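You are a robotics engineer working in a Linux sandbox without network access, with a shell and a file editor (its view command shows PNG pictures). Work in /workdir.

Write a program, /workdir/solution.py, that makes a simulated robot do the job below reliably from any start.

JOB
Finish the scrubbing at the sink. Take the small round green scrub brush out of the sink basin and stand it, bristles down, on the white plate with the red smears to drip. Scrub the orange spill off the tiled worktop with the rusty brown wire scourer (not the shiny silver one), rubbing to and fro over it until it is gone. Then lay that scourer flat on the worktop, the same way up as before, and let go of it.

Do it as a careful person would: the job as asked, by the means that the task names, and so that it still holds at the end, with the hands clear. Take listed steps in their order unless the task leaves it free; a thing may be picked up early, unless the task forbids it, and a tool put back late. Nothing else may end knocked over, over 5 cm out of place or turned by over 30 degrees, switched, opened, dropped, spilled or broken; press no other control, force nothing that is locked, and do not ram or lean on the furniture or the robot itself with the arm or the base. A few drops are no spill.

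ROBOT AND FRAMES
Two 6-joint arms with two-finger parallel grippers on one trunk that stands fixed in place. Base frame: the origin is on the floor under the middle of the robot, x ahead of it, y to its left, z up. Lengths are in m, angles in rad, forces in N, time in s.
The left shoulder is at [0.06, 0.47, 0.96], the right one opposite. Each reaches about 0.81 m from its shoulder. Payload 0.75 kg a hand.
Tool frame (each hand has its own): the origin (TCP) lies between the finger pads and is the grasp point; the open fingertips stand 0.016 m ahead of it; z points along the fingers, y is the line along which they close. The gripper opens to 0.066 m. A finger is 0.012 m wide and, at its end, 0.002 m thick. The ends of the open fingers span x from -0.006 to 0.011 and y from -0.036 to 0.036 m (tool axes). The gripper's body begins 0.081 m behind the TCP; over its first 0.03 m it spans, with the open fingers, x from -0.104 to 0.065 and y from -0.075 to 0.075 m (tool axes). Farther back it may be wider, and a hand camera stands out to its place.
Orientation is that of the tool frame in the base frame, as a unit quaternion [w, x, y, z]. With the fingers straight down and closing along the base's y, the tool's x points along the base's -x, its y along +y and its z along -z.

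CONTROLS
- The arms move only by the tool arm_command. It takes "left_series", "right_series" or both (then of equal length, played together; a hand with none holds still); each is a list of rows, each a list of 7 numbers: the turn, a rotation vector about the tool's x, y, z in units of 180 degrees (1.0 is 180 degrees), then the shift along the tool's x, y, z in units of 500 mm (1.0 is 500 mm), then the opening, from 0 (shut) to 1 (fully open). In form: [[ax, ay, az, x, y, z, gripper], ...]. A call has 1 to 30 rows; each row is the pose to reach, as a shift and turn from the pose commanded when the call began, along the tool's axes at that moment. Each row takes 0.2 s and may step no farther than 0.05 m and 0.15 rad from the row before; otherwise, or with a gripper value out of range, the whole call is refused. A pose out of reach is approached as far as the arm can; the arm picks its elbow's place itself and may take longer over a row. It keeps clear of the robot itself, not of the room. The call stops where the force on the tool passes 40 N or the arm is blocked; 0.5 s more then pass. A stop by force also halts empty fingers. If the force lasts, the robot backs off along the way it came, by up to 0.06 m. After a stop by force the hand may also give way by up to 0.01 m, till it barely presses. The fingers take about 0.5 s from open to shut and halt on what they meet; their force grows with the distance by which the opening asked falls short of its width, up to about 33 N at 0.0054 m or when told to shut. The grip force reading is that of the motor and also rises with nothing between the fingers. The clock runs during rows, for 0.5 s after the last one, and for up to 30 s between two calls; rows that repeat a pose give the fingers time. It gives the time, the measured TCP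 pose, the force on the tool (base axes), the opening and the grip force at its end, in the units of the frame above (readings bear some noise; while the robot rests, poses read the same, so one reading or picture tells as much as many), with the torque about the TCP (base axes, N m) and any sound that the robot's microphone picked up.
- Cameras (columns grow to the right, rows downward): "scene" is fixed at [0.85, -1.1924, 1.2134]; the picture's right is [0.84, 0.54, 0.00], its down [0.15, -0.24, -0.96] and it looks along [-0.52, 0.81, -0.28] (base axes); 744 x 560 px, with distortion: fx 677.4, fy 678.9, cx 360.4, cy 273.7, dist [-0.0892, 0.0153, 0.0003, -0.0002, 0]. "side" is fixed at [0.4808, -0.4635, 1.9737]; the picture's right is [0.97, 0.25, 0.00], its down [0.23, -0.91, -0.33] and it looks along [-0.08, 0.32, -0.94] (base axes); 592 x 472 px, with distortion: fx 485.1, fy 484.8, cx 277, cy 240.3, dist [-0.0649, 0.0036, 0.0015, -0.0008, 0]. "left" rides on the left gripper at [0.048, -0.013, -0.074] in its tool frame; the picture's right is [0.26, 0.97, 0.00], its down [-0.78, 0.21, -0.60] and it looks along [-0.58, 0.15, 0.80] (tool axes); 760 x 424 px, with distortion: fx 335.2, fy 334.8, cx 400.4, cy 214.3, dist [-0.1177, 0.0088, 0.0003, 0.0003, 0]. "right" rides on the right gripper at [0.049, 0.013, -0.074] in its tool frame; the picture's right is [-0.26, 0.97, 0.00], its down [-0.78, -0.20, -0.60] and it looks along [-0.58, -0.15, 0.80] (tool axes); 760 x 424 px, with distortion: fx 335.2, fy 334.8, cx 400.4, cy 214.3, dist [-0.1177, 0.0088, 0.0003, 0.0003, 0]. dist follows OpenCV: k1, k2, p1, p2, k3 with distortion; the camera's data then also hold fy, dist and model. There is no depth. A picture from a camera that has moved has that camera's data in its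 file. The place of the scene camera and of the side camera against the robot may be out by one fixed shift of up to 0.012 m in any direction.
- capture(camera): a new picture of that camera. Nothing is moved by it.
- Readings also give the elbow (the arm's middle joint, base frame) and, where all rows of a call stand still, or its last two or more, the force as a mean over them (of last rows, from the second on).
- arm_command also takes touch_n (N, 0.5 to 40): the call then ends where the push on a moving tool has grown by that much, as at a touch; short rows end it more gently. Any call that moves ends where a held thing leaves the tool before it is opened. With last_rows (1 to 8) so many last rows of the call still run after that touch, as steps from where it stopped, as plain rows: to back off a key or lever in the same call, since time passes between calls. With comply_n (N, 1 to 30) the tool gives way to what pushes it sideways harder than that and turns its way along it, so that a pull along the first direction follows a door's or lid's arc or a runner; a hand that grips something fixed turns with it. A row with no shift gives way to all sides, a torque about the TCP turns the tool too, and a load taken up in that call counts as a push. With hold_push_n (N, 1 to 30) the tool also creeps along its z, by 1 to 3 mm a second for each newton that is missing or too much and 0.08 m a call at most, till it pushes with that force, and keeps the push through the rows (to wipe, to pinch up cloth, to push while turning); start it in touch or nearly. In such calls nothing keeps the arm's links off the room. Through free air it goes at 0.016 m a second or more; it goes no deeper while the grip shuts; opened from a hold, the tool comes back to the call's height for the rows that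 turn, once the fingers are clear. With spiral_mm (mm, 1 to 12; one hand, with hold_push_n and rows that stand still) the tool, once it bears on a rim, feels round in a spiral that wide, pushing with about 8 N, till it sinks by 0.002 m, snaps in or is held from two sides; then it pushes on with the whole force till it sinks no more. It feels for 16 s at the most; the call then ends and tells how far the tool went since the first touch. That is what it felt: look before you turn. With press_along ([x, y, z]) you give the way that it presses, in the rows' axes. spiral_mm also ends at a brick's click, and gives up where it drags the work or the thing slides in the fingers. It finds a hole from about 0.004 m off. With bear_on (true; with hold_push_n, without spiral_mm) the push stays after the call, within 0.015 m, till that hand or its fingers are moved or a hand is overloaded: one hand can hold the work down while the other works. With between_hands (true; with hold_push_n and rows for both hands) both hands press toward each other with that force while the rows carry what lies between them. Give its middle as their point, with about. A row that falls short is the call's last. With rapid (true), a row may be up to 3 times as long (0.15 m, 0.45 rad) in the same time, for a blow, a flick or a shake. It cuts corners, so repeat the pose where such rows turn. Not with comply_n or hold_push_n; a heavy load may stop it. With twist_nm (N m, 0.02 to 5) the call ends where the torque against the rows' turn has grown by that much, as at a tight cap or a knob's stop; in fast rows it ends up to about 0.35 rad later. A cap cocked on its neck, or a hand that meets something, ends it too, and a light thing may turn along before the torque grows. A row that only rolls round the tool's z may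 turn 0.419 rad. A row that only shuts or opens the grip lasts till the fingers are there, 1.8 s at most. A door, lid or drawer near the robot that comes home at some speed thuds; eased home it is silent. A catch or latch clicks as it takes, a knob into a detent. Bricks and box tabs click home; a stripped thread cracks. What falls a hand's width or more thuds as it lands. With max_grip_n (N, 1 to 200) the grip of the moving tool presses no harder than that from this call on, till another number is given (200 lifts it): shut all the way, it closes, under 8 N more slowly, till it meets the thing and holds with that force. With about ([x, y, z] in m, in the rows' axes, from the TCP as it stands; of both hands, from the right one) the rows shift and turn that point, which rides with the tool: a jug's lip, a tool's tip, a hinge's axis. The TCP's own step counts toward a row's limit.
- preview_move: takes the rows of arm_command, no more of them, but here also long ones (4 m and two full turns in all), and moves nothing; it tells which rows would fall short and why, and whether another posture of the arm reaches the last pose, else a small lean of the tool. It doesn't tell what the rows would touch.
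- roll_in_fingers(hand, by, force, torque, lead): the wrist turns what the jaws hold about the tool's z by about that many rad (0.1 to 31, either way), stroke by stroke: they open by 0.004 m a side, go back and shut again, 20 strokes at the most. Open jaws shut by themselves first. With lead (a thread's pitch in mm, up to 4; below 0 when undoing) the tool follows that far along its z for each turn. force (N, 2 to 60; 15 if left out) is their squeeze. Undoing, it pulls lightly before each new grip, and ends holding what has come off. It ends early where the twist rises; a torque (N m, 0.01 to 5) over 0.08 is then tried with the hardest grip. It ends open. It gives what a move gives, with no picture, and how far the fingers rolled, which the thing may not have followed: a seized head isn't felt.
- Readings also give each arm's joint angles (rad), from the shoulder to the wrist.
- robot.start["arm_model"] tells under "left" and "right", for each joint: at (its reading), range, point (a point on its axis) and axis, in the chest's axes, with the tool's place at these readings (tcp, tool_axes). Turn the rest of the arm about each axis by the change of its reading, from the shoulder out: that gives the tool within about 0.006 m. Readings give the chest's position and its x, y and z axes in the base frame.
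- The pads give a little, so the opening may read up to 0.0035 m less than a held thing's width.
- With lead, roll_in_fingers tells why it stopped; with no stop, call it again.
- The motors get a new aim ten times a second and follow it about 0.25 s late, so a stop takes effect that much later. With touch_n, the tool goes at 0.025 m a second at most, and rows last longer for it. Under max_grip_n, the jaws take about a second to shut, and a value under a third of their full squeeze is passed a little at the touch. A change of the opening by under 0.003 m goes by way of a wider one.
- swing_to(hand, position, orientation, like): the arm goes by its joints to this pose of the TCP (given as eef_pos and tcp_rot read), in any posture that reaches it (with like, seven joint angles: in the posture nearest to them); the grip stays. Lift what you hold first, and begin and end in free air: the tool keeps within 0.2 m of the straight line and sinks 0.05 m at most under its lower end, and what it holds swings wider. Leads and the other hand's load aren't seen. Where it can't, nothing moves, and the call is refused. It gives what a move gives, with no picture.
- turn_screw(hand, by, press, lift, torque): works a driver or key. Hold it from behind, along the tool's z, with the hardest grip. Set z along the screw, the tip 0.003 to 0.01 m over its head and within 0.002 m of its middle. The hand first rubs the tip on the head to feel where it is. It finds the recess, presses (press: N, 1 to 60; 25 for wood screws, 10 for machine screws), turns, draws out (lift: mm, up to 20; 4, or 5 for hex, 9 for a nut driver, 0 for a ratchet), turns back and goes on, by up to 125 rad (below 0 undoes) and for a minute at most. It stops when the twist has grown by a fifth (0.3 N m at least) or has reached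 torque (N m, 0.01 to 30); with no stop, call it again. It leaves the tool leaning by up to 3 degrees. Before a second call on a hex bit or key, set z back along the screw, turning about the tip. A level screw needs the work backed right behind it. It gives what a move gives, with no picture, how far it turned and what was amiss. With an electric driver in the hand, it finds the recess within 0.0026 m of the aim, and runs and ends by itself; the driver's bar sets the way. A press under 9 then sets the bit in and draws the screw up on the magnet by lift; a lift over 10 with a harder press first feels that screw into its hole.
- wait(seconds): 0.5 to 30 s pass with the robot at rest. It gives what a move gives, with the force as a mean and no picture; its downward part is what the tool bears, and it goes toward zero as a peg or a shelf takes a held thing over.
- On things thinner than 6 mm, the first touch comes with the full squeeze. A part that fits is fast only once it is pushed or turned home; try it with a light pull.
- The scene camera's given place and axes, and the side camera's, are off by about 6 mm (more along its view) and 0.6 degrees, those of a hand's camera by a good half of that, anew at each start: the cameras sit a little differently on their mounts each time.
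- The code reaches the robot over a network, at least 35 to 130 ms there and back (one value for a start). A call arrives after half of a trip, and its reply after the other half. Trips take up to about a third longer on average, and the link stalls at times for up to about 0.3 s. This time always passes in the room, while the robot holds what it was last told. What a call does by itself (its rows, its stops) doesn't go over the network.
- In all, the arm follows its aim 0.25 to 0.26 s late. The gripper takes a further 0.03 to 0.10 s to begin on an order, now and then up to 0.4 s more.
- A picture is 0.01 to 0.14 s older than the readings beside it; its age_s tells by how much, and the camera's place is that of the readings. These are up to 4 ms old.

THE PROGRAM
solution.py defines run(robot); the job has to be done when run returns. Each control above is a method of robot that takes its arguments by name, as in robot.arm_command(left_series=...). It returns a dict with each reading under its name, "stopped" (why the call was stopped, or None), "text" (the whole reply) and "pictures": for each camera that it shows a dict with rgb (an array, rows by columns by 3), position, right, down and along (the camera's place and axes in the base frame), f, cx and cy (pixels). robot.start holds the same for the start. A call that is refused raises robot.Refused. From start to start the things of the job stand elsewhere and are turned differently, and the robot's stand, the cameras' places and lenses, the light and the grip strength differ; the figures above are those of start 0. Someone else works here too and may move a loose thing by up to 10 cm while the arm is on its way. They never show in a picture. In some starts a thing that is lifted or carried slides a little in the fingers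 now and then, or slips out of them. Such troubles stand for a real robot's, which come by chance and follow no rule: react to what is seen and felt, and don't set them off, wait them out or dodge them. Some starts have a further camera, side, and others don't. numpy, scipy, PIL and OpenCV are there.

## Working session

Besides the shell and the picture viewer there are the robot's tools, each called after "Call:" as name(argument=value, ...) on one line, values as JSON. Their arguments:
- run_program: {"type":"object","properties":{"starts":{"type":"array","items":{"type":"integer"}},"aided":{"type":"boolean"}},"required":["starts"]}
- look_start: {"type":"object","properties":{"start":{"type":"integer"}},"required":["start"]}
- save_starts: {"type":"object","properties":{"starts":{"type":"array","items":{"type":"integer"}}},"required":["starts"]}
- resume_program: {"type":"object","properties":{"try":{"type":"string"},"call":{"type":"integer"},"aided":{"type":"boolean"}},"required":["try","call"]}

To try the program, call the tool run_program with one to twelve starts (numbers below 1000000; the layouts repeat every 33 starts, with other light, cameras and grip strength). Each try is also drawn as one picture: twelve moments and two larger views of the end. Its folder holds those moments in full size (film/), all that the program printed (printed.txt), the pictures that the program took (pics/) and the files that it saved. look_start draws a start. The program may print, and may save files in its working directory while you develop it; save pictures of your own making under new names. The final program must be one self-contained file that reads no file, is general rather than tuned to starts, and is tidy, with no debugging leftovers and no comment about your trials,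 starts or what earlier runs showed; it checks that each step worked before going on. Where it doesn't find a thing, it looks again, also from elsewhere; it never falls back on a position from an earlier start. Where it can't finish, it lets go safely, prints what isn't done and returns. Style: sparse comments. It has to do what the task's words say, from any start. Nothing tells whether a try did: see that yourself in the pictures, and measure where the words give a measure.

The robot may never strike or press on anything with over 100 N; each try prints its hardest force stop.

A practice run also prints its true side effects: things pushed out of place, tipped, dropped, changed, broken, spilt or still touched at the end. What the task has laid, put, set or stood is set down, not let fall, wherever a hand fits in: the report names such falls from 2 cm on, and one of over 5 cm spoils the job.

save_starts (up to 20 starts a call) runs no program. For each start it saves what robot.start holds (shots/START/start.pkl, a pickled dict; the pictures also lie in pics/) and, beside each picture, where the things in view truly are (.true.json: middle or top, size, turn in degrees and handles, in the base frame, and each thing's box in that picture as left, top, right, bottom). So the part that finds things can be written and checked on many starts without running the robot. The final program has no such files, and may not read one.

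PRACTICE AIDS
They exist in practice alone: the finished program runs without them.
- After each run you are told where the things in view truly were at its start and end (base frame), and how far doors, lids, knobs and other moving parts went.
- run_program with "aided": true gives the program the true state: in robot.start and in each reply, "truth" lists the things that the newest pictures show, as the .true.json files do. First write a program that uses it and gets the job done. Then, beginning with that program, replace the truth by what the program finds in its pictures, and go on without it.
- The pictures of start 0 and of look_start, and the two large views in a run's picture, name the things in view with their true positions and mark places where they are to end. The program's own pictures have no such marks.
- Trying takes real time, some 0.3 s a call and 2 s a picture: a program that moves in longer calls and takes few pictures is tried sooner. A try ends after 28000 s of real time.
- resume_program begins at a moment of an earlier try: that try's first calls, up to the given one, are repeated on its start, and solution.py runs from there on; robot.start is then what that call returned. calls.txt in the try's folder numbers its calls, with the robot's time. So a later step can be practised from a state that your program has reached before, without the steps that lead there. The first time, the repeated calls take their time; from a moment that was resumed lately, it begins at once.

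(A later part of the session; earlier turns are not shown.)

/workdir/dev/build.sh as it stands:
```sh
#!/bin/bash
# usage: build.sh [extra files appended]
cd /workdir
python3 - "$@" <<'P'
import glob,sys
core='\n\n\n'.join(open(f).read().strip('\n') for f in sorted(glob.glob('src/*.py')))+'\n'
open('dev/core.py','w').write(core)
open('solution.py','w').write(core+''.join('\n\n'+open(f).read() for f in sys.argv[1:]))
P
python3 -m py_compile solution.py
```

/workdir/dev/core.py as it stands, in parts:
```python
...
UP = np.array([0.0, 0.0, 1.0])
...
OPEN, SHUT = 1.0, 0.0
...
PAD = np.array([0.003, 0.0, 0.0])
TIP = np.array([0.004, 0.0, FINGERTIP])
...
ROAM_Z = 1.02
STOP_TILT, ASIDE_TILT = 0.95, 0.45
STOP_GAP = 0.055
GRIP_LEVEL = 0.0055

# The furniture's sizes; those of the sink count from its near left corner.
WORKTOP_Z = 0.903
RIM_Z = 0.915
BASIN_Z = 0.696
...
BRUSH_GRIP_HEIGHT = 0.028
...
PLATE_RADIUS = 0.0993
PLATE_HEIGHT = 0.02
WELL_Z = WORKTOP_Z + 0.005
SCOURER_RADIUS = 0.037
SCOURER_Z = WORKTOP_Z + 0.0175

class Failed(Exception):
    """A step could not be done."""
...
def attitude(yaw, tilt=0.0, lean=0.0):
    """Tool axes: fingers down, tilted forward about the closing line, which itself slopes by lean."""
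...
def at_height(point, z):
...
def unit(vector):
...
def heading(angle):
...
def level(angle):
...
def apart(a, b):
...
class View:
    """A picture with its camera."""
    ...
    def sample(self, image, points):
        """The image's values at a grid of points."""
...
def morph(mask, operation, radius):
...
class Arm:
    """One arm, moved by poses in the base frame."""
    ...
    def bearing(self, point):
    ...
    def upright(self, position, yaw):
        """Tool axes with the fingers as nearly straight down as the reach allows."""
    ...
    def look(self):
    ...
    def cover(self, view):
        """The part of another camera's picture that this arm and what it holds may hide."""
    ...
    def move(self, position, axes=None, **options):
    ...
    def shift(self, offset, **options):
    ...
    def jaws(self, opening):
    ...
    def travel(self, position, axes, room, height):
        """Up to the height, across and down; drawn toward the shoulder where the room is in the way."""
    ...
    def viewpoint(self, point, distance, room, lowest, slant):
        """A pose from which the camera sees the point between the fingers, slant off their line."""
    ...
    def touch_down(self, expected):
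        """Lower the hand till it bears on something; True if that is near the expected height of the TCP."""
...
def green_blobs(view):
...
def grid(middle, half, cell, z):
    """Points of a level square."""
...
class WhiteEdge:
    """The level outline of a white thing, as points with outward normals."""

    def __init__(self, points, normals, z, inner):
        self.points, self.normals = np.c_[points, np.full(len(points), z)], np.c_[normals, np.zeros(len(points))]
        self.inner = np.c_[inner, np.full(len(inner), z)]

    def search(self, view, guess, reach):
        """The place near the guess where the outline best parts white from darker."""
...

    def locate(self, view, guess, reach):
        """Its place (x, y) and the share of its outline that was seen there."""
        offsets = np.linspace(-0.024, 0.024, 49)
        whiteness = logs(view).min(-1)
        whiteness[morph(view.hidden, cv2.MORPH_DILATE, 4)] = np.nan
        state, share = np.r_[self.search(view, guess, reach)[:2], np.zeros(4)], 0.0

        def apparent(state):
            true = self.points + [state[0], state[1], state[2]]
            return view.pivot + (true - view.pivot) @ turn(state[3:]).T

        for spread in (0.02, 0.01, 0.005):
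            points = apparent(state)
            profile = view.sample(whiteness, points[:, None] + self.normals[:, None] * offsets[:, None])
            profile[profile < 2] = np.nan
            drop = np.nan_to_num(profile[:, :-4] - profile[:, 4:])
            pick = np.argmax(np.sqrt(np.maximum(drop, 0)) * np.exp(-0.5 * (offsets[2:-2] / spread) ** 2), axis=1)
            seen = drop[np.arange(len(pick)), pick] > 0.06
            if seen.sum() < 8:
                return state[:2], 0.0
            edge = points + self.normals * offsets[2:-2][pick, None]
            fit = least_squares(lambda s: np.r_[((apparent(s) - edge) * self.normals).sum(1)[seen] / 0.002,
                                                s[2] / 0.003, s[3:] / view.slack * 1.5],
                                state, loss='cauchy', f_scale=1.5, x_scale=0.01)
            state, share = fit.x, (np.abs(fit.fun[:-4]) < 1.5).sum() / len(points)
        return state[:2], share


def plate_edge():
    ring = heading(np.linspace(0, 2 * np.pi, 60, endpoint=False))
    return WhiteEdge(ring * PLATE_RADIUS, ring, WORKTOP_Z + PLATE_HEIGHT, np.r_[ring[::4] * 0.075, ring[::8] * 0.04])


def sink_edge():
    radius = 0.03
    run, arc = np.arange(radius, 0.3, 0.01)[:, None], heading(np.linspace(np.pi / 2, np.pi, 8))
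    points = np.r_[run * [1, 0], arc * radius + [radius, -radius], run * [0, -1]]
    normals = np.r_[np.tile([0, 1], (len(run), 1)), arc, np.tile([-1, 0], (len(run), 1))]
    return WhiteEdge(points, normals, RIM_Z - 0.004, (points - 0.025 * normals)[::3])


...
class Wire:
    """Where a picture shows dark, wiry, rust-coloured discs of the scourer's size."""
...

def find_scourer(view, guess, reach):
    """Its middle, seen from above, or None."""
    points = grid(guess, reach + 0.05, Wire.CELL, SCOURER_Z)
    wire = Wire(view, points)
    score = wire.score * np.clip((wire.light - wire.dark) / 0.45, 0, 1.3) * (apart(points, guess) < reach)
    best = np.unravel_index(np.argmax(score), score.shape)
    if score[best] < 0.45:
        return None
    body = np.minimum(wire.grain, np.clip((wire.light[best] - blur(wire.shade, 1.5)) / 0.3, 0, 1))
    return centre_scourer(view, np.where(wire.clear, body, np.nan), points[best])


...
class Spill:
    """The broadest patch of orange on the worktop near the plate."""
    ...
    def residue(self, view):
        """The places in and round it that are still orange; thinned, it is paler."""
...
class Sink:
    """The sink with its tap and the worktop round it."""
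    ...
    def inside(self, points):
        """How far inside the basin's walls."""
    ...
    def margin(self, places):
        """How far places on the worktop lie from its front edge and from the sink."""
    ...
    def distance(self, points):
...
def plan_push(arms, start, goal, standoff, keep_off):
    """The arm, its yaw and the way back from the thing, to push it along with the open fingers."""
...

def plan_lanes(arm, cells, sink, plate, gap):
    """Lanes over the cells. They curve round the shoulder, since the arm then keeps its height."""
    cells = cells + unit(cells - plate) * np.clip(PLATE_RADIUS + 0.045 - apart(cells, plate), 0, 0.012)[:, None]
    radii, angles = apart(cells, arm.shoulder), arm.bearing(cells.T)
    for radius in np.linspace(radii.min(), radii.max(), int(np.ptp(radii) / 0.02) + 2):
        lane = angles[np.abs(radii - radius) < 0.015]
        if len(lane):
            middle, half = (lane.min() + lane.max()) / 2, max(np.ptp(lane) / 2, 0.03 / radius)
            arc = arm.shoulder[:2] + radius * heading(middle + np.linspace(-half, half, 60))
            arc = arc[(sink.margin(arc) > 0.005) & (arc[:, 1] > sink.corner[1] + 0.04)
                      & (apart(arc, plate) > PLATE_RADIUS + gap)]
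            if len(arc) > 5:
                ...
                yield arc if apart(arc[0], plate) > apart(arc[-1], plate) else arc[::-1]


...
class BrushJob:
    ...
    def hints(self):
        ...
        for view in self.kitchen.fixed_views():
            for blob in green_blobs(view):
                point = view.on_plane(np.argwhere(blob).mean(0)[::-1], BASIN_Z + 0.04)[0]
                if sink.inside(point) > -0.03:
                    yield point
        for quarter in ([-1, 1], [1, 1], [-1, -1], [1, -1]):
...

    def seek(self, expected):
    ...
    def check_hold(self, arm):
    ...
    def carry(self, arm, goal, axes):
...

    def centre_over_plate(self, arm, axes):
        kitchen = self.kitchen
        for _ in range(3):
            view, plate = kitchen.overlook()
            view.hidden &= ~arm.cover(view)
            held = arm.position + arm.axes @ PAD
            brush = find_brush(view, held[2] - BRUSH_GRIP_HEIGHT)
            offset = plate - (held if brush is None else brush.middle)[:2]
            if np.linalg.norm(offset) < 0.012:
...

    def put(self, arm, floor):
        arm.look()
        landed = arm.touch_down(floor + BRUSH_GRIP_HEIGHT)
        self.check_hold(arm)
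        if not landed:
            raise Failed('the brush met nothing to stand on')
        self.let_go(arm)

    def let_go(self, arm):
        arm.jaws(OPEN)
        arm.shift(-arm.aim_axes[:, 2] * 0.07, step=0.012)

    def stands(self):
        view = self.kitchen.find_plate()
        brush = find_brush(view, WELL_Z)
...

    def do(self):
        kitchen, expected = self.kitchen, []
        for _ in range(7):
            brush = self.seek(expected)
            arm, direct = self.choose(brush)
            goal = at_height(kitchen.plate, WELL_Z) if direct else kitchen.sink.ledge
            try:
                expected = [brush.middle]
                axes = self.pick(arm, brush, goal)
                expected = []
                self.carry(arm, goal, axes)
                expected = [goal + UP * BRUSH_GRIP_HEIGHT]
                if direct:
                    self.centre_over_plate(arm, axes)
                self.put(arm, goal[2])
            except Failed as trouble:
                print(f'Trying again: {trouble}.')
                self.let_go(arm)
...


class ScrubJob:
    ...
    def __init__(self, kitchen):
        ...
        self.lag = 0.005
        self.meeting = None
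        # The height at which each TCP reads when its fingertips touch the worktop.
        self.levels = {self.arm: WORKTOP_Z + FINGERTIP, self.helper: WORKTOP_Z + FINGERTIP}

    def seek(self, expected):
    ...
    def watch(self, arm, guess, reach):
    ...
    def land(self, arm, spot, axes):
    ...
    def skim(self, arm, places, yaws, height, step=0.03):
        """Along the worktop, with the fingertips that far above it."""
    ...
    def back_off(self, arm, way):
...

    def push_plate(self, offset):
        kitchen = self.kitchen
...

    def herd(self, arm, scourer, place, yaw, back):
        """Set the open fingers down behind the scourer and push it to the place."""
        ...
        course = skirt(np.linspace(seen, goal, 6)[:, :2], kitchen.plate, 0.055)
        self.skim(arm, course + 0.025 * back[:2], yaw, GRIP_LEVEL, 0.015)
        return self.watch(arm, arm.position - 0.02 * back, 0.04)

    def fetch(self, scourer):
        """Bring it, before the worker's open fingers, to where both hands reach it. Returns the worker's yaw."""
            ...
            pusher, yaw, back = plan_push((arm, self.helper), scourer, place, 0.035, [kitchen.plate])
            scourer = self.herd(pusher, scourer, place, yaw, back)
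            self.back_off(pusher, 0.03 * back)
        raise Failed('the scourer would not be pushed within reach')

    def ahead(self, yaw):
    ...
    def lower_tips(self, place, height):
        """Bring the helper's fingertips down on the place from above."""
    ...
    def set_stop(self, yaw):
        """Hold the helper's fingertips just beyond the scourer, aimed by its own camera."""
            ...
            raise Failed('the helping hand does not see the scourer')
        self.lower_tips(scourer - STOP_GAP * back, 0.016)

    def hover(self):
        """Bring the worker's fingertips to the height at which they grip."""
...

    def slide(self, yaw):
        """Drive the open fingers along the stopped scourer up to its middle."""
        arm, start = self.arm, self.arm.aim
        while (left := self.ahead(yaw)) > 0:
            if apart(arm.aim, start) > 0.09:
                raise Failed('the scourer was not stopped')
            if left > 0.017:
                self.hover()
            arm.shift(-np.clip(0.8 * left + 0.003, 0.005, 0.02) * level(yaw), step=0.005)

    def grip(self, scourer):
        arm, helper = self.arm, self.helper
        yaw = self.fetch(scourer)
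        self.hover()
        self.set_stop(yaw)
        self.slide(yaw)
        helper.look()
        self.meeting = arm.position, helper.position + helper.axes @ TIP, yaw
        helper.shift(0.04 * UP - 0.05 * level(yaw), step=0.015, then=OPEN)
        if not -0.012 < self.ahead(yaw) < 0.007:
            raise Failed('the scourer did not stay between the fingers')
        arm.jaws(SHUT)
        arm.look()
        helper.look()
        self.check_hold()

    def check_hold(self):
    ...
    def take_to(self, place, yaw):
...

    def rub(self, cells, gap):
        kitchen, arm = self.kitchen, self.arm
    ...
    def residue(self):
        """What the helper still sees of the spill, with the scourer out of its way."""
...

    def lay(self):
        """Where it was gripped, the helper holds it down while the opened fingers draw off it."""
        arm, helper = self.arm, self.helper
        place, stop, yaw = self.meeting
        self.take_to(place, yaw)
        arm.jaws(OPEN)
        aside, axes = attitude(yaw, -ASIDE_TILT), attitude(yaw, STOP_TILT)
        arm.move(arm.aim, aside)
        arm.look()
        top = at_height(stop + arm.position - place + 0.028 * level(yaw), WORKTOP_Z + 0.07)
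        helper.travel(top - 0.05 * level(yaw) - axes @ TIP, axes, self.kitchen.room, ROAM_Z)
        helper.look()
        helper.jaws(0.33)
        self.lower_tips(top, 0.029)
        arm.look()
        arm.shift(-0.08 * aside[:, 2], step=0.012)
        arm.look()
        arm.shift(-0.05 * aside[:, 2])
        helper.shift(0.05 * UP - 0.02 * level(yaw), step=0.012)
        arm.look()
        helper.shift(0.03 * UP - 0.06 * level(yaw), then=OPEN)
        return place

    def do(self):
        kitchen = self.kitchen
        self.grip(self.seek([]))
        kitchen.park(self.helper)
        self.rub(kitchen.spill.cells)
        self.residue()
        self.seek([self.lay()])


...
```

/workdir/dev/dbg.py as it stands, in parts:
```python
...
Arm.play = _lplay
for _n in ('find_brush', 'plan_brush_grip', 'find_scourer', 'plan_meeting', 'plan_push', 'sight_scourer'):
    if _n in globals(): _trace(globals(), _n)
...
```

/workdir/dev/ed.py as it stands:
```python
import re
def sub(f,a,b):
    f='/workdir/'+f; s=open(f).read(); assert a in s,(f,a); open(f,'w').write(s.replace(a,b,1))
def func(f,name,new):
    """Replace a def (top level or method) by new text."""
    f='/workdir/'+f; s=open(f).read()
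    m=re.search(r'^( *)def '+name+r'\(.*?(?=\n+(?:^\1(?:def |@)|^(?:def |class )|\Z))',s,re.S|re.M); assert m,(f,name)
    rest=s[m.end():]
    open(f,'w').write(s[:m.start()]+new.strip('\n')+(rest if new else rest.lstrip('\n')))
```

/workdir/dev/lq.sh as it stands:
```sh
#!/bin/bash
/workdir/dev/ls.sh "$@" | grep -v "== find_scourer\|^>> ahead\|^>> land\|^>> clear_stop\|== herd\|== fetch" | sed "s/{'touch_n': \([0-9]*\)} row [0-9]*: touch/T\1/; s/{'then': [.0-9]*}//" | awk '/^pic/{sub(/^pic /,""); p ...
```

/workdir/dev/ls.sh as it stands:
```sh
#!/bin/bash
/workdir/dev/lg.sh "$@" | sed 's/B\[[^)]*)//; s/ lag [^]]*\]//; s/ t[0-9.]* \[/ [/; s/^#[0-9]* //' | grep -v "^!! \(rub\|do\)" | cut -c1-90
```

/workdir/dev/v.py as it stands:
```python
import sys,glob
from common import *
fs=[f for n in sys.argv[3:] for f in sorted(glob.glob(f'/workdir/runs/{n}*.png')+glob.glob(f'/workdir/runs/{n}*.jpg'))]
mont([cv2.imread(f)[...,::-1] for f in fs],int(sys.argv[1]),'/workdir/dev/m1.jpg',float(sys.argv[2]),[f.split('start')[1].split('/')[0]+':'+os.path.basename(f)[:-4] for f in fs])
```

```bash
cd /workdir; dev/lq.sh 028_start32 '>> slide'; ls runs/028_start32/pics/*.png | xargs -n1 basename | tr '\n' ' '
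```

```text
>> slide -.7039 | right S[.355 -.017 .92] A .02404
r n4 [.3625 -.0267 .9279] <y-40 t1 l-1> Fz -4.4 w .066 .1 | right S[.342 -.007 .92] A .02192
r n4 [.3509 -.0163 .9264] <y-41 t1 l-1> Fz -5.2 w .066 .1 | right S[.334 -.001 .92] A .01427
r n3 [.3406 -.0071 .9263] <y-41 t1 l-1> Fz -5.4 w .066 .1 | right S[.332 .0 .92] A .000458
r n1 [.3361 -.0046 .9263] <y-40 t1 l-1> Fz -1.6 w .066 .1 | right S[.331 .0 .92] A -.005108 | left S[.331 .0 .92]
l n5 [.2964 .0801 .9659] <y-40 t55 l-0> Fz -5.0 w .066 .1 | right S[.324 .008 .921] A .006366
r n1 [.3322 -.001 .9268] <y-40 t1 l-1> Fz .2 w .0198 29.1 | right S[.323 .009 .923] | left S[.323 .009 .923]
l n11 [.3149 .1676 1.1259] <y-70 t12 l-0> Fz -10.3 w .066 .1 
>> rub arr(2991 2) .02
r n15 [.3238 -.1143 .9264] <y53 t-1 l-1> Fz .9 w .019 29.9 
r n1 [.3285 -.1089 .9268] <y53 t-1 l-1> Fz -3.2 w .019 30.2 
r n16 [.3321 -.1116 .9238] <y53 t-1 l-1> Fz -1.0 w .019 29.8 | right S[.327 -.116 .921]
r n1 [.3286 -.0885 .9276] <y55 t-1 l-1> Fz -3.2 w .019 30.2 
r n20 [.3314 -.0882 .9251] <y55 t-1 l-1> Fz -.3 w .019 29.9 | right S[.327 -.092 .922]
r n1 [.336 -.0718 .9265] <y56 t-1 l-0> Fz -3.1 w .019 30.2 
r n20 [.3366 -.071 .9246] <y55 t-1 l-1> Fz .9 w .019 29.7 | right S[.331 -.075 .922]
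r n1 [.3446 -.0567 .9267] <y56 t-1 l-1> Fz -3.4 w .019 30.0 
r n20 [.347 -.057 .9249] <y55 t-1 l-1> Fz -2.1 w .019 30.2 | right S[.342 -.061 .922]
r n1 [.3549 -.0408 .9268] <y56 t-1 l-1> Fz -2.8 w .019 30.1 
r n20 [.3582 -.0407 .9256] <y56 t-1 l-0> Fz .1 w .019 29.8 | right S[.352 -.045 .922]
r n1 [.367 -.0274 .926] <y56 t-1 l-0> Fz -3.4 w .019 30.1 
r n16 [.3671 -.0264 .9222] <y55 t-1 l-0> Fz -3.6 w .0182 27.9 | right S[.36 -.031 .925]
r n1 [.3771 -.0119 .9248] <y55 t-1 l-0> Fz -6.1 w .0182 27.2 
r n12 [.3788 -.0125 .9229] <y55 t-1 l-0> Fz -1.3 w .0174 24.8 | right S[.37 -.018 .928]
r n1 [.39 -.0002 .9237] <y55 t3 l-0> Fz .0 w .0174 25.1 
r n12 [.3952 -.0002 .9251] <y55 t4 l-1> Fz -6.4 w .0174 24.3 | right S[.386 -.006 .929]
>> residue
r n6 [.3841 -.1454 .9284] <y45 t-1 l-1> Fz -.1 w .0174 24.6 
>> overlook
l n1 [.3171 .1678 1.1255] <y-71 t12 l-0> Fz -.5 w .066 .0 | left S[.376 -.153 .935]
 == locate ([.5514 -.0717] .45)
 == residue arr(53 2)
>> lay
r n18 [.3364 -.0079 .9276] <y-40 t1 l-1> Fz -5.6 w .0172 23.4 
r n1 [.3365 -.0074 .9277] <y-40 t1 l-1> Fz -1.8 w .066 .7 
r n5 [.3376 -.0051 .9292] <y-40 t-25 l-1> Fz 1.8 w .066 .8 | right S[.326 .005 .925]
l n11 [.322 .0609 .991] <y-39 t55 l-1> Fz 6.1 w .066 .1 | left S[.325 .005 .925]
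l n1 [.3214 .0605 .9894] <y-40 t55 l-0> Fz 4.1 w .0218 .1 
>> lower_tips [.3638 .0222 .973] .029
l n2 [.3558 .0313 .9689] <y-40 t54 l-0> Fz .4 w .0218 .0 
l n3 [.359 .0268 .9532] <y-40 t55 l-1> Fz 6.6 w .0218 .1 
l n1 [.3596 .0261 .9478] <y-40 t55 l-1> Fz 7.1 w .0218 .0 
l n1 [.3604 .0256 .9459] <y-40 t56 l-1> Fz 8.8 w .0218 .0 | right S[.325 .005 .921]
r n7 [.361 -.0279 .994] <y-40 t-25 l-1> Fz -9.1 w .0658 .1 | right S[.324 .003 .92]
r n2 [.377 -.0395 1.0432] <y-41 t-25 l-1> Fz -9.3 w .0658 .1 
l n5 [.3454 .041 .9836] <y-40 t55 l-0> Fz -3.9 w .0218 .0 | right S[.323 .005 .92]
l n3 [.2993 .0804 1.0167] <y-40 t55 l-0> Fz -2.2 w .0655 .2 
 == lay [.3361 -.0046 .9263]
>> seek ([.3361 -.0046 .9263])
l n15 [.3098 .4684 1.0745] <y0 t-0 l-1> Fz -8.6 w .0655 .1 
r n19 [.2765 -.0623 1.1186] <y59 t-1 l-0> Fz 16.9 w .0658 .0 | right S[.323 .005 .92]
000_left.png 000_right.png 000_scene.png 000_side.png 002_left.png 007_right.png 011_left.png 013_left.png 016_left.png 023_left.png 029_right.png 038_right.png 039_right.png 042_left.png 047_right.png 050_right.png 052_right.png 054_right.png 056_right.png 057_left.png 060_right.png 062_right.png 063_left.png 070_right.png 074_right.png 078_right.png 082_right.png 086_right.png 089_right.png 093_right.png 096_right.png 100_left.png 105_right.png 107_left.png 114_right.png 116_right.png 119_right.png 125_right.png 
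```

View /workdir/runs/028_start32/film.png

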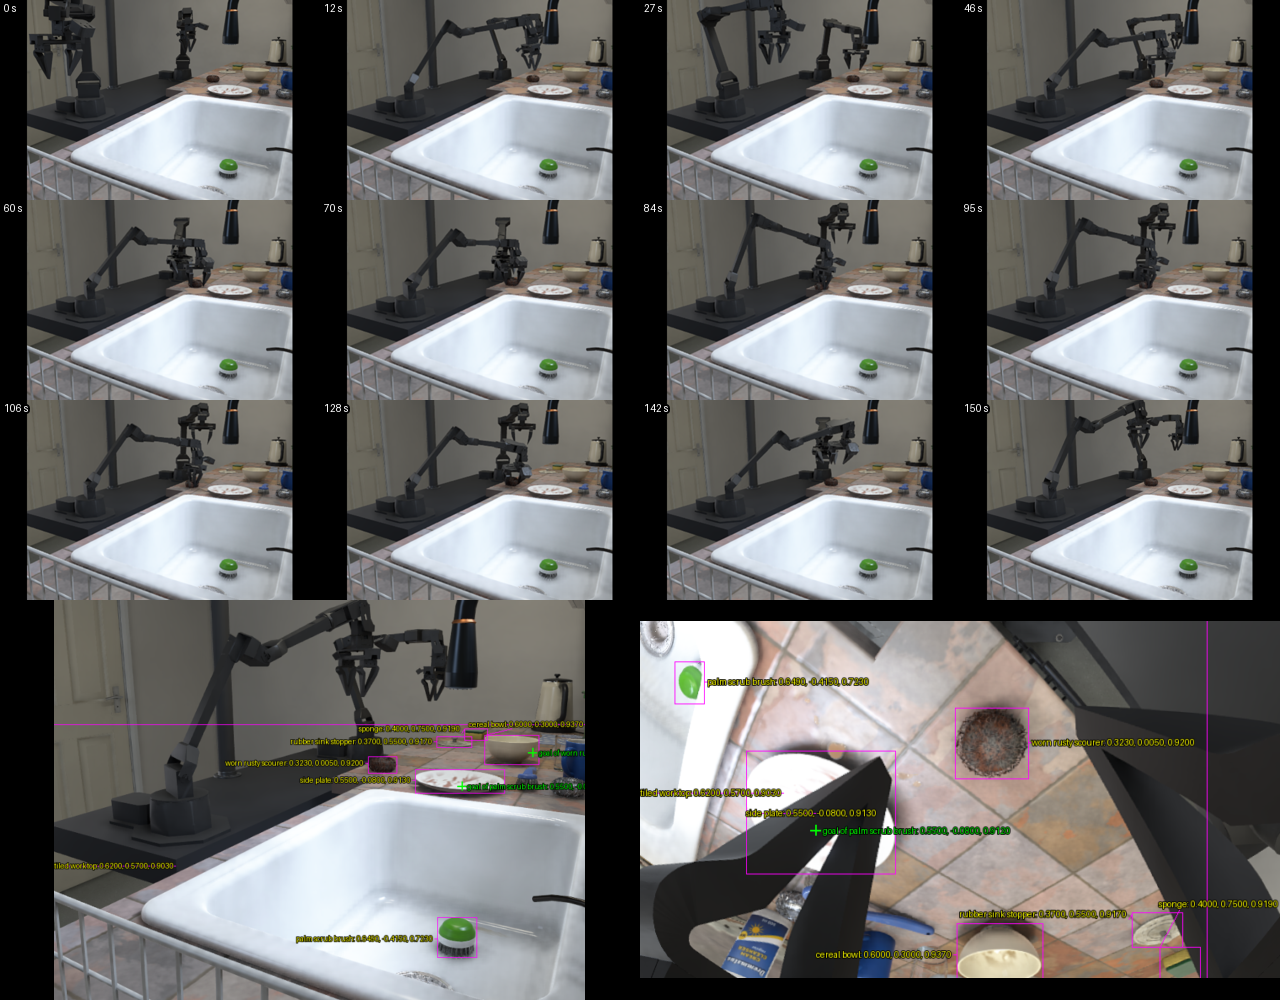

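```bash
cd /workdir/dev; python3 v.py 3 0.8 028_start32/pics/002 028_start32/pics/100 028_start32/pics/063 028_start32/pics/062 028_start32/pics/086 028_start32/pics/089 028_start32/pics/096 028_start32/pics/105 028_start32/pics/114
```

```text
(no output)
```

View /workdir/dev/m1.jpg

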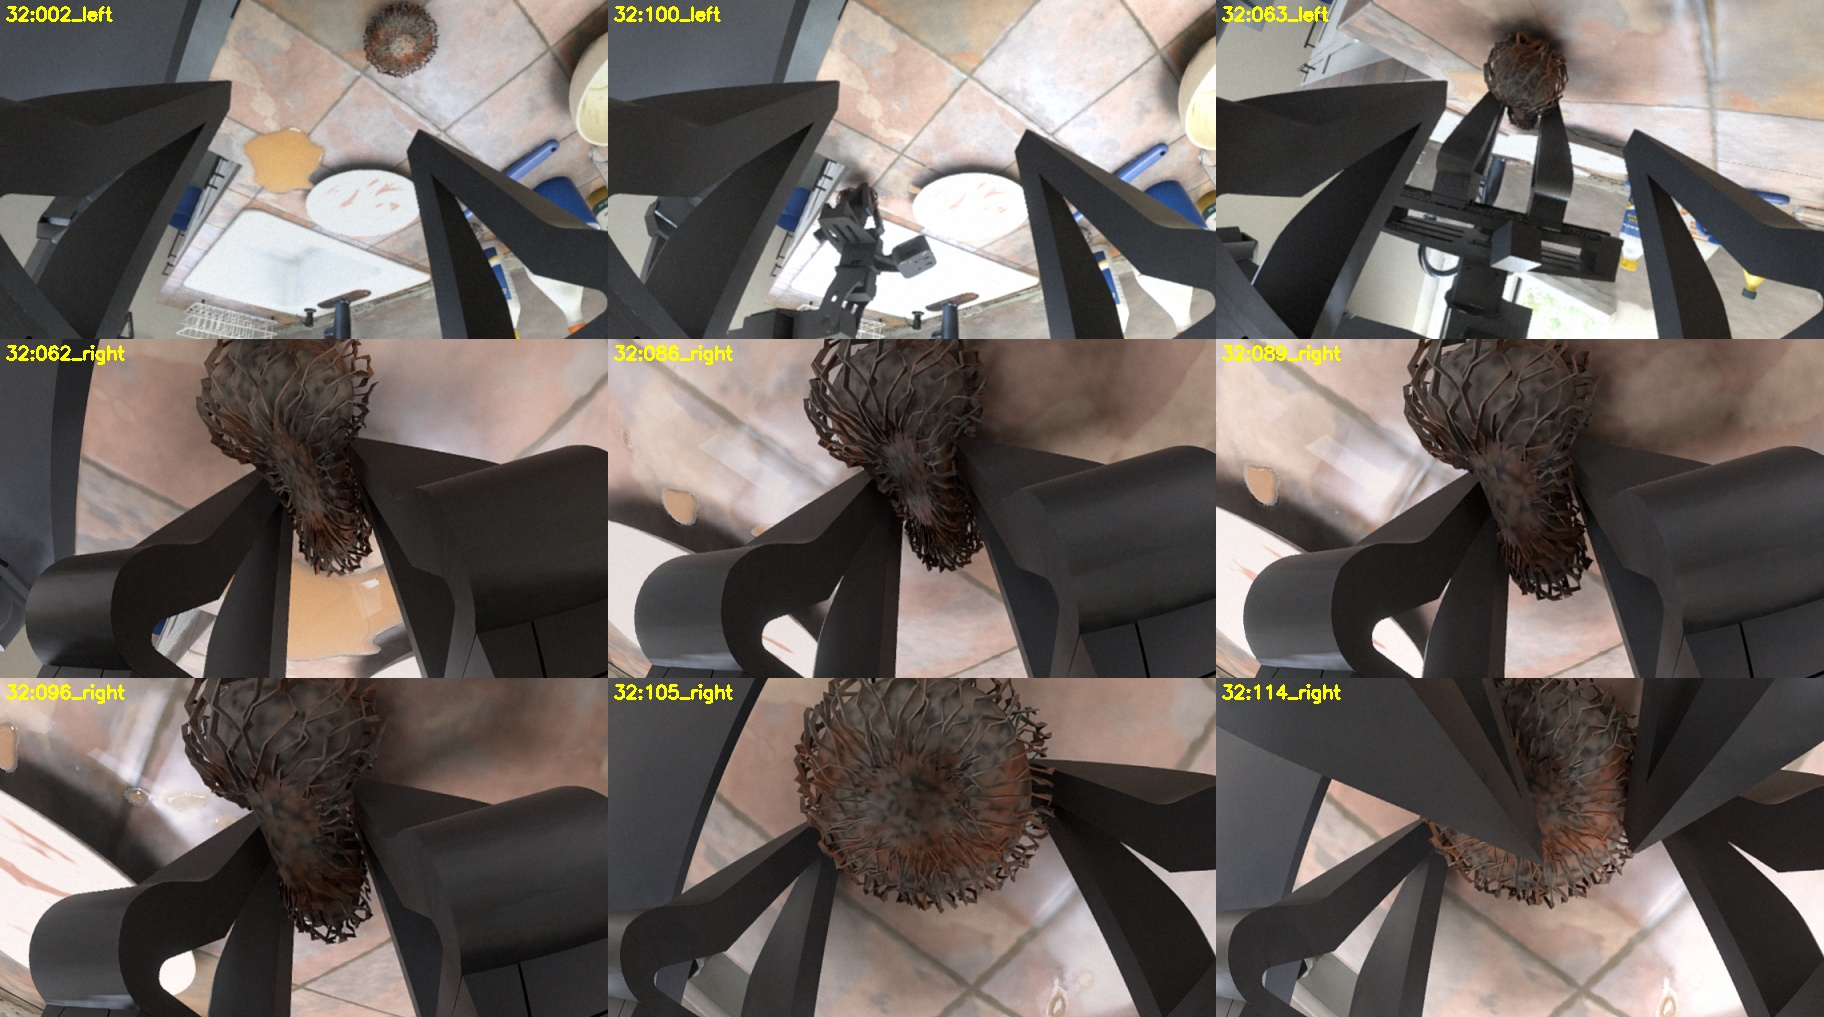

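```bash
cd /workdir; mkdir -p old/src3; cp src/* old/src3/; 
cat > src/50_kitchen.py <<'P'
class Kitchen:
    """The two arms, and where they have found the sink, the plate and the spill."""

    def __init__(self, robot):
        self.robot = robot
        self.left, self.right = Arm(robot, 'left'), Arm(robot, 'right')
        self.worker = self.helper = None
        self.sink = self.plate = self.spill = self.lookout = None
        # What to add to places seen from the helper's lookout to get them as the worker sees them.
        self.mismatch = np.zeros(3)

    def room(self, points):
        if self.sink is None:
            return np.minimum(points[..., 2] - RIM_Z, np.maximum(0.58 - points[..., 0], 1.12 - points[..., 2]))
        return self.sink.distance(points)

    def fixed_views(self):
        for camera in ('side', 'scene'):
            if camera in self.robot.start['pictures']:
                yield View(self.robot.capture(camera=camera)['pictures'][camera])

    def other(self, arm):
        return self.right if arm is self.left else self.left

    def nearer(self, place):
        return min((self.left, self.right), key=lambda arm: apart(arm.shoulder, place))

    def park(self, arm):
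        place = at_height(arm.shoulder + [0.25, 0, 0], 1.08)
        if np.linalg.norm(arm.position - place) > 0.03:
            arm.travel(place, attitude(0), self.room, ROAM_Z)

    def make_way(self, arm):
        other = self.other(arm)
        if other.outward * (other.shoulder[1] - other.position[1]) > 0.05:
            self.park(other)

    def look_at(self, arm, point, distance, lowest=ROAM_Z):
        pose = arm.viewpoint(point, distance, self.room, lowest, 0.47)
        self.make_way(arm)
        arm.travel(*pose, self.room, lowest)
        return arm.look()

    def seek_white(self, arm, edge, guesses, distance, name):
        for guess in guesses:
            for _ in range(3):
                view = self.look_at(arm, at_height(guess, RIM_Z), distance)
                place, share = edge.locate(view, guess)
                if share > 0.45 and apart(place, guess) < 0.05:
                    return place, view
                if share < 0.2:
                    break
                guess = place
        raise Failed(f'the {name} was not found')

    def find_plate(self):
        guesses = self.plate + np.array([[0, 0], [-0.08, 0.05], [0, -0.08]])
        self.plate, view = self.seek_white(self.worker, plate_edge(self.sink), guesses, 0.24, 'plate')
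        return view

    def overlook(self):
        """The helper's picture from its lookout, which also tells where the plate is now."""
        for rise in (0.0, 0.04):
            position, axes = self.lookout
            self.helper.travel(position - rise * axes[:, 2], axes, self.room, ROAM_Z)
            view = self.helper.look()
            view.position, view.pivot = view.position + self.mismatch, view.pivot + self.mismatch
            view.hidden |= self.worker.cover(view)
            plate, share = plate_edge(self.sink).locate(view, self.plate)
            if share > 0.25:
                self.plate = plate
                return view
        raise Failed('the plate is not in sight')

    def survey(self):
        self.park(self.left)
        ahead = np.array([[0.42, -0.1], [0.42, -0.3], [0.42, 0.1]])
        hints = (sink_edge().locate(view, ahead[0])[0] for view in self.fixed_views())
        corner, view = self.seek_white(self.right, sink_edge(), itertools.chain(hints, ahead), 0.3, 'sink')
        self.sink = Sink(corner)
        self.plate, _ = plate_edge(self.sink).locate(view, corner + [0.15, 0.2])
        self.worker = self.nearer(self.plate - [0, 0.02])
        self.helper = self.other(self.worker)
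        self.find_spill(Spill(view, self.plate).middle)

    def find_spill(self, guess):
        for place in (guess, self.plate - [0.15, 0], self.plate + [0, 0.15]):
            def room(points):
                return np.minimum(self.room(points), np.minimum(apart(points, place), apart(points, self.plate)) - 0.12)

            self.find_plate()
            self.park(self.worker)
            plate = self.plate
            self.lookout = self.helper.viewpoint(at_height((place + plate) / 2, WORKTOP_Z), 0.38, room, 1.09, 0.7)
            self.overlook()
            if apart(plate, self.plate) < 0.05:
                self.mismatch[:2] += plate - self.plate
                if self.map_spill(self.overlook()):
                    return
        raise Failed('the spill was not found')

    def map_spill(self, view):
        spill = Spill(view, self.plate)
        if spill.contrast > 0.08 and spill.whole:
            self.spill = spill
        return self.spill is spill
P
cd dev; PYTHONPATH=. python3 - <<'P'
from ed import *
f='src/31_white.py'
sub(f,'''    def __init__(self, points, normals, z, inner):''','''    def __init__(self, points, normals, z, inner, reach, possible):''')
sub(f,'''        self.inner = np.c_[inner, np.full(len(inner), z)]
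''','''        self.inner = np.c_[inner, np.full(len(inner), z)]
        self.reach, self.possible = reach, possible
''')
func(f,'search','''    def search(self, view, whiteness, guess):
        """The place near the guess where the outline best parts white from darker."""
        band = 0.013
        places = grid(guess, self.reach, 0.008, 0).reshape(-1, 1, 3)
        within = view.sample(whiteness, places + self.points - band * self.normals)
        without = view.sample(whiteness, places + self.points + band * self.normals)
        inner = view.sample(whiteness, places + self.inner)
        steps = np.where((within > 0) & (without > 0), np.clip((within - without) / 0.12 - 0.3, -1, 1), 0)
        dark = np.where(inner > 0, np.clip((np.nanpercentile(whiteness, 98) - inner - 0.15) / 0.3, 0, 1), 0)
        return places[np.argmax(steps.mean(1) - dark.mean(1) + self.possible(places[:, 0])), 0]
''')
sub(f,'def locate(self, view, guess, reach):','def locate(self, view, guess):')
sub(f,'''        state, share = np.r_[self.search(view, guess, reach)[:2], np.zeros(4)], 0.0
''','''        for blob in green_blobs(view):
            whiteness[morph(blob, cv2.MORPH_DILATE, min(0.3 * np.sqrt(blob.sum()), 25))] = np.nan
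        state, share = np.r_[self.search(view, whiteness, guess)[:2], np.zeros(4)], 0.0
''')
func(f,'plate_edge','''def plate_edge(sink):
    ring = heading(np.linspace(0, 2 * np.pi, 60, endpoint=False))
    return WhiteEdge(ring * PLATE_RADIUS, ring, WORKTOP_Z + PLATE_HEIGHT, np.r_[ring[::4] * 0.075, ring[::8] * 0.04],
                     0.16, lambda places: sink.margin(places) > 0.03)
''')
sub(f,'(points - 0.025 * normals)[::3])','(points - 0.025 * normals)[::3],\n                     0.33, lambda places: places[:, 0] > 0.2)')

f='src/32_scourer.py'
sub(f,'''def find_scourer(view, guess, reach):
    """Its middle, seen from above, or None."""
    points = grid(guess, reach + 0.05, Wire.CELL, SCOURER_Z)''','''def find_scourer(view, guess, reach, z=SCOURER_Z):
    """Its middle, seen lying flat from above, or None."""
    points = grid(guess, reach + 0.05, Wire.CELL, z)''')

f='src/60_brushjob.py'
func(f,'centre_over_plate','''    def centre_over_plate(self, arm, axes):
        kitchen = self.kitchen
        for _ in range(3):
            kitchen.overlook()
            if apart(arm.position + arm.axes @ PAD, kitchen.plate) < 0.015:
                return
            self.carry(arm, at_height(kitchen.plate, WELL_Z), axes)
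''')
func(f,'put','''    def put(self, arm, floor):
        landed = arm.touch_down(floor + BRUSH_GRIP_HEIGHT)
        self.check_hold(arm)
        if not landed:
            raise Failed('the brush met nothing to stand on')
        self.let_go(arm)

    def put_aside(self, arm):
        """Stand it, if it is still held, on whatever is under it."""
        if arm.opening == SHUT and arm.width > 0.04:
            floor = BASIN_Z if self.kitchen.sink.inside(arm.position) > 0 else WORKTOP_Z
            arm.touch_down(floor + BRUSH_GRIP_HEIGHT)
        self.let_go(arm)
''')
sub(f,'''                self.let_go(arm)
                continue''','''                self.put_aside(arm)
                continue''')

f='src/70_scrubjob.py'
sub(f,'''        self.meeting = None
''','''        self.meeting = self.mismatch = self.cells = None
''')
func(f,'push_plate','''    def push_plate(self, goal):
        kitchen = self.kitchen
        arm, yaw, back = plan_push([self.arm], kitchen.plate, goal, PLATE_RADIUS, [])
        spot = at_height(kitchen.plate, WORKTOP_Z + 0.07) + (PLATE_RADIUS + 0.025) * back
        arm.travel(spot, arm.upright(spot, yaw), kitchen.room, ROAM_Z)
        self.land(arm, spot, arm.upright(spot, yaw))
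        self.skim(arm, np.array([kitchen.plate, goal]) + (PLATE_RADIUS - 0.005) * back[:2], yaw, 0.004, 0.006)
        self.back_off(arm, 0.025 * back)

    def bare_spill(self):
        """Where the spill runs under the plate, ease that to just beyond its first place."""
        kitchen, spill = self.kitchen, self.kitchen.spill
        goal = spill.plate + PLATE_NUDGE * unit(spill.plate - spill.middle)
        for _ in range(4):
            kitchen.park(self.arm)
            view = kitchen.overlook()
            if apart(kitchen.plate, goal) < 0.012 or apart(spill.cells, kitchen.plate).min() > PLATE_RADIUS + 0.018:
                kitchen.map_spill(view)
                self.cells = kitchen.spill.cells
                return
            self.push_plate(goal)
        raise Failed('the plate could not be moved off the spill')
''')
sub(f,'''        self.skim(arm, course + 0.025 * back[:2], yaw, GRIP_LEVEL, 0.015)
        return self.watch(arm, arm.position - 0.02 * back, 0.04)
''','''        self.skim(arm, course + 0.025 * back[:2], yaw, GRIP_LEVEL, 0.015)
''')
sub(f,'''            scourer = self.herd(pusher, scourer, place, yaw, back)
            self.back_off(pusher, 0.03 * back)
''','''            self.herd(pusher, scourer, place, yaw, back)
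            self.back_off(pusher, 0.02 * back)
            scourer = self.watch(pusher, place, 0.06)
''')
sub(f,'''        self.lower_tips(scourer - STOP_GAP * back, 0.016)
''','''        self.meeting, self.mismatch = (self.arm.position, yaw), scourer - guess
        self.lower_tips(scourer - STOP_GAP * back, 0.016)
''')
func(f,'slide','''    def slide(self, yaw):
        """Drive the open fingers along the stopped scourer, past its middle, since it springs back."""
        arm, helper, start = self.arm, self.helper, self.arm.aim
        for depth in (0.008, 0.012, 0.016):
            while (ahead := self.ahead(yaw)) > 0.001 - depth:
                if apart(arm.aim, start) > 0.1:
                    raise Failed('the scourer was not stopped')
                if ahead > 0.017:
                    self.hover()
                arm.shift(-np.clip(0.8 * (ahead + depth) + 0.002, 0.004, 0.018) * level(yaw), step=0.005)
            helper.look()
            self.meeting = arm.position, yaw
            self.mismatch = helper.position + helper.axes @ TIP + (DENTED_RADIUS + ahead) * level(yaw) - arm.position
            arm.shift(0.03 * level(yaw), step=0.01)
            if self.ahead(yaw) < 0.006:
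                return
        raise Failed('the scourer did not stay between the fingers')
''')
func(f,'grip','''    def grip(self, scourer):
        yaw = self.fetch(scourer)
        self.hover()
        self.set_stop(yaw)
        try:
            self.slide(yaw)
        finally:
            self.helper.shift(0.04 * UP - 0.05 * level(yaw), step=0.015, then=OPEN)
        self.hover()
        self.ahead(yaw)
        self.arm.jaws(SHUT)
        self.arm.look()
        self.helper.look()
        self.check_hold()
''')
sub(f,'def rub(self, cells, gap):','def rub(self, gap):')
sub(f,'plan_lanes(arm, cells,','plan_lanes(arm, self.cells,')
func(f,'residue','''    def scrub(self):
        """Rub, and let the helper look at what is left, for as long as that gets less."""
        kitchen = self.kitchen
        self.helper.travel(*kitchen.lookout, kitchen.room, ROAM_Z)
        for gap in (0.025, 0.02, 0.015, 0.015):
            before = len(self.cells)
            self.rub(gap)
            aside = kitchen.spill.middle + [-0.01, 0.07 * self.arm.outward]
            self.take_to(aside, self.arm.bearing(aside))
            self.cells = kitchen.spill.residue(kitchen.overlook())
            if len(self.cells) == 0 or len(self.cells) > 0.9 * before:
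                return
''')
func(f,'lay','''    def lay(self):
        """Where it was gripped, the helper holds it down while the opened fingers draw off it."""
        arm, helper = self.arm, self.helper
        place, yaw = self.meeting
        self.take_to(place, yaw)
        arm.jaws(OPEN)
        aside, axes, low = attitude(yaw, -ASIDE_TILT), attitude(yaw, STOP_TILT), arm.aim
        for height in (0.029, 0.024, 0.02):
            arm.move(low, aside)
            arm.look()
            top = at_height(arm.position + self.mismatch, WORKTOP_Z + 0.07)
            helper.travel(top - 0.05 * level(yaw) - axes @ TIP, axes, self.kitchen.room, ROAM_Z)
            helper.look()
            helper.jaws(0.33)
            self.lower_tips(top, height)
            arm.look()
            arm.shift(-0.08 * aside[:, 2], step=0.012)
            arm.shift(-0.03 * aside[:, 2])
            helper.shift(0.05 * UP - 0.02 * level(yaw), step=0.012)
            helper.shift(0.03 * UP - 0.06 * level(yaw), then=OPEN)
            if find_scourer(arm.look(), arm.position, 0.025, arm.position[2]) is None:
                return
        arm.move(low)
        raise Failed('the scourer sticks in the fingers')

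    def let_go(self):
        if self.meeting is not None and self.arm.width > 0.012:
            self.lay()
        else:
            self.arm.shift(0.06 * UP, step=0.015, then=OPEN)
''')
func(f,'do','''    def do(self):
        self.bare_spill()
        scourer = self.seek([])
        for _ in range(5):
            self.meeting = None
            try:
                self.grip(scourer)
                self.scrub()
            except Failed as trouble:
                print(f'Trying again: {trouble}.')
            last = self.arm.position
            self.let_go()
            scourer = self.seek([scourer if self.meeting is None else (self.meeting[0] + last) / 2])
            if len(self.cells) == 0:
                return
        raise Failed('some of the spill is left')
''')
P
cd /workdir; sed -i "s/for _n in ('find_brush'/_trace(Spill, 'residue')\nfor _n in ('find_brush'/" dev/dbg.py; dev/build.sh dev/dbg.py && python3 -m pyflakes dev/core.py; grep -n "locate(" src/*.py
```

```text
src/31_white.py:31:    def locate(self, view, guess):
src/50_kitchen.py:48:                place, share = edge.locate(view, guess)
src/50_kitchen.py:69:            plate, share = plate_edge(self.sink).locate(view, self.plate)
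src/50_kitchen.py:78:        hints = (sink_edge().locate(view, ahead[0])[0] for view in self.fixed_views())
src/50_kitchen.py:81:        self.plate, _ = plate_edge(self.sink).locate(view, corner + [0.15, 0.2])
python3.13: No module named pyflakes
```

```bash
cd /workdir/dev; PYTHONPATH=. python3 - <<'P'
from ed import *
sub('src/00_head.py','GRIP_LEVEL = 0.0055\n','GRIP_LEVEL = 0.0055\nPLATE_NUDGE = 0.025\n')
sub('src/00_head.py','SCOURER_RADIUS = 0.037\n','SCOURER_RADIUS, DENTED_RADIUS = 0.037, 0.026\n')
f='src/70_scrubjob.py'
func(f,'let_go','''    def let_go(self):
        """Returns where the fingers left the worktop."""
        if self.meeting is not None and self.arm.width > 0.012:
            self.lay()
            return self.meeting[0]
        self.arm.shift(0.06 * UP, step=0.015, then=OPEN)
        return self.arm.position
''')
sub(f,'''            last = self.arm.position
            self.let_go()
            scourer = self.seek([scourer if self.meeting is None else (self.meeting[0] + last) / 2])
''','''            scourer = self.seek([scourer if self.meeting is None else self.let_go()])
''')
sub(f,'if self.meeting is not None and self.arm.width > 0.012:','if self.arm.width > 0.012:')
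P
cat > ../src/90_run.py <<'P'
def run(robot):
    kitchen = Kitchen(robot)
    steps = [('standing the brush on the plate', BrushJob), ('scrubbing the spill away and laying the scourer flat', ScrubJob)]
    try:
        kitchen.survey()
        while steps:
            steps[0][1](kitchen).do()
            steps.pop(0)
    except (Failed, robot.Refused) as trouble:
        print(f'Not done: {"; ".join(name for name, _ in steps)} ({trouble}).')
    for arm in sorted((kitchen.left, kitchen.right), key=lambda arm: -arm.position[2]):
        try:
            kitchen.park(arm)
        except (Failed, robot.Refused) as trouble:
            print(f'The {arm.side} hand is not drawn back ({trouble}).')
P
cd /workdir; dev/build.sh dev/dbg.py; cat > dev/flake.py <<'P'
import ast,builtins,sys
src=open('/workdir/dev/core.py').read(); t=ast.parse(src)
defs=set(dir(builtins)); uses={}
for n in ast.walk(t):
    if isinstance(n,(ast.FunctionDef,ast.ClassDef)): defs.add(n.name)
    if isinstance(n,ast.Name):
        if isinstance(n.ctx,ast.Store): defs.add(n.id)
        else: uses[n.id]=n.lineno
    if isinstance(n,ast.arg): defs.add(n.arg)
    if isinstance(n,ast.alias): defs.add(n.asname or n.name)
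    if isinstance(n,ast.ExceptHandler) and n.name: defs.add(n.name)
attrs={n.attr for n in ast.walk(t) if isinstance(n,ast.Attribute) and isinstance(n.ctx,ast.Load)}
stored={n.attr for n in ast.walk(t) if isinstance(n,ast.Attribute) and isinstance(n.ctx,ast.Store)}
print('undefined',{u:l for u,l in uses.items() if u not in defs})
print('unused',sorted(d for d in (defs|stored)-set(dir(builtins)) if d not in uses and d not in attrs and not d.startswith('_')))
print('long',[i+1 for i,l in enumerate(src.split('\n')) if len(l)>120])
P
python3 dev/flake.py
```

```text
undefined {}
unused ['sees']
long [401, 478, 479, 1144, 1280, 1361]
```

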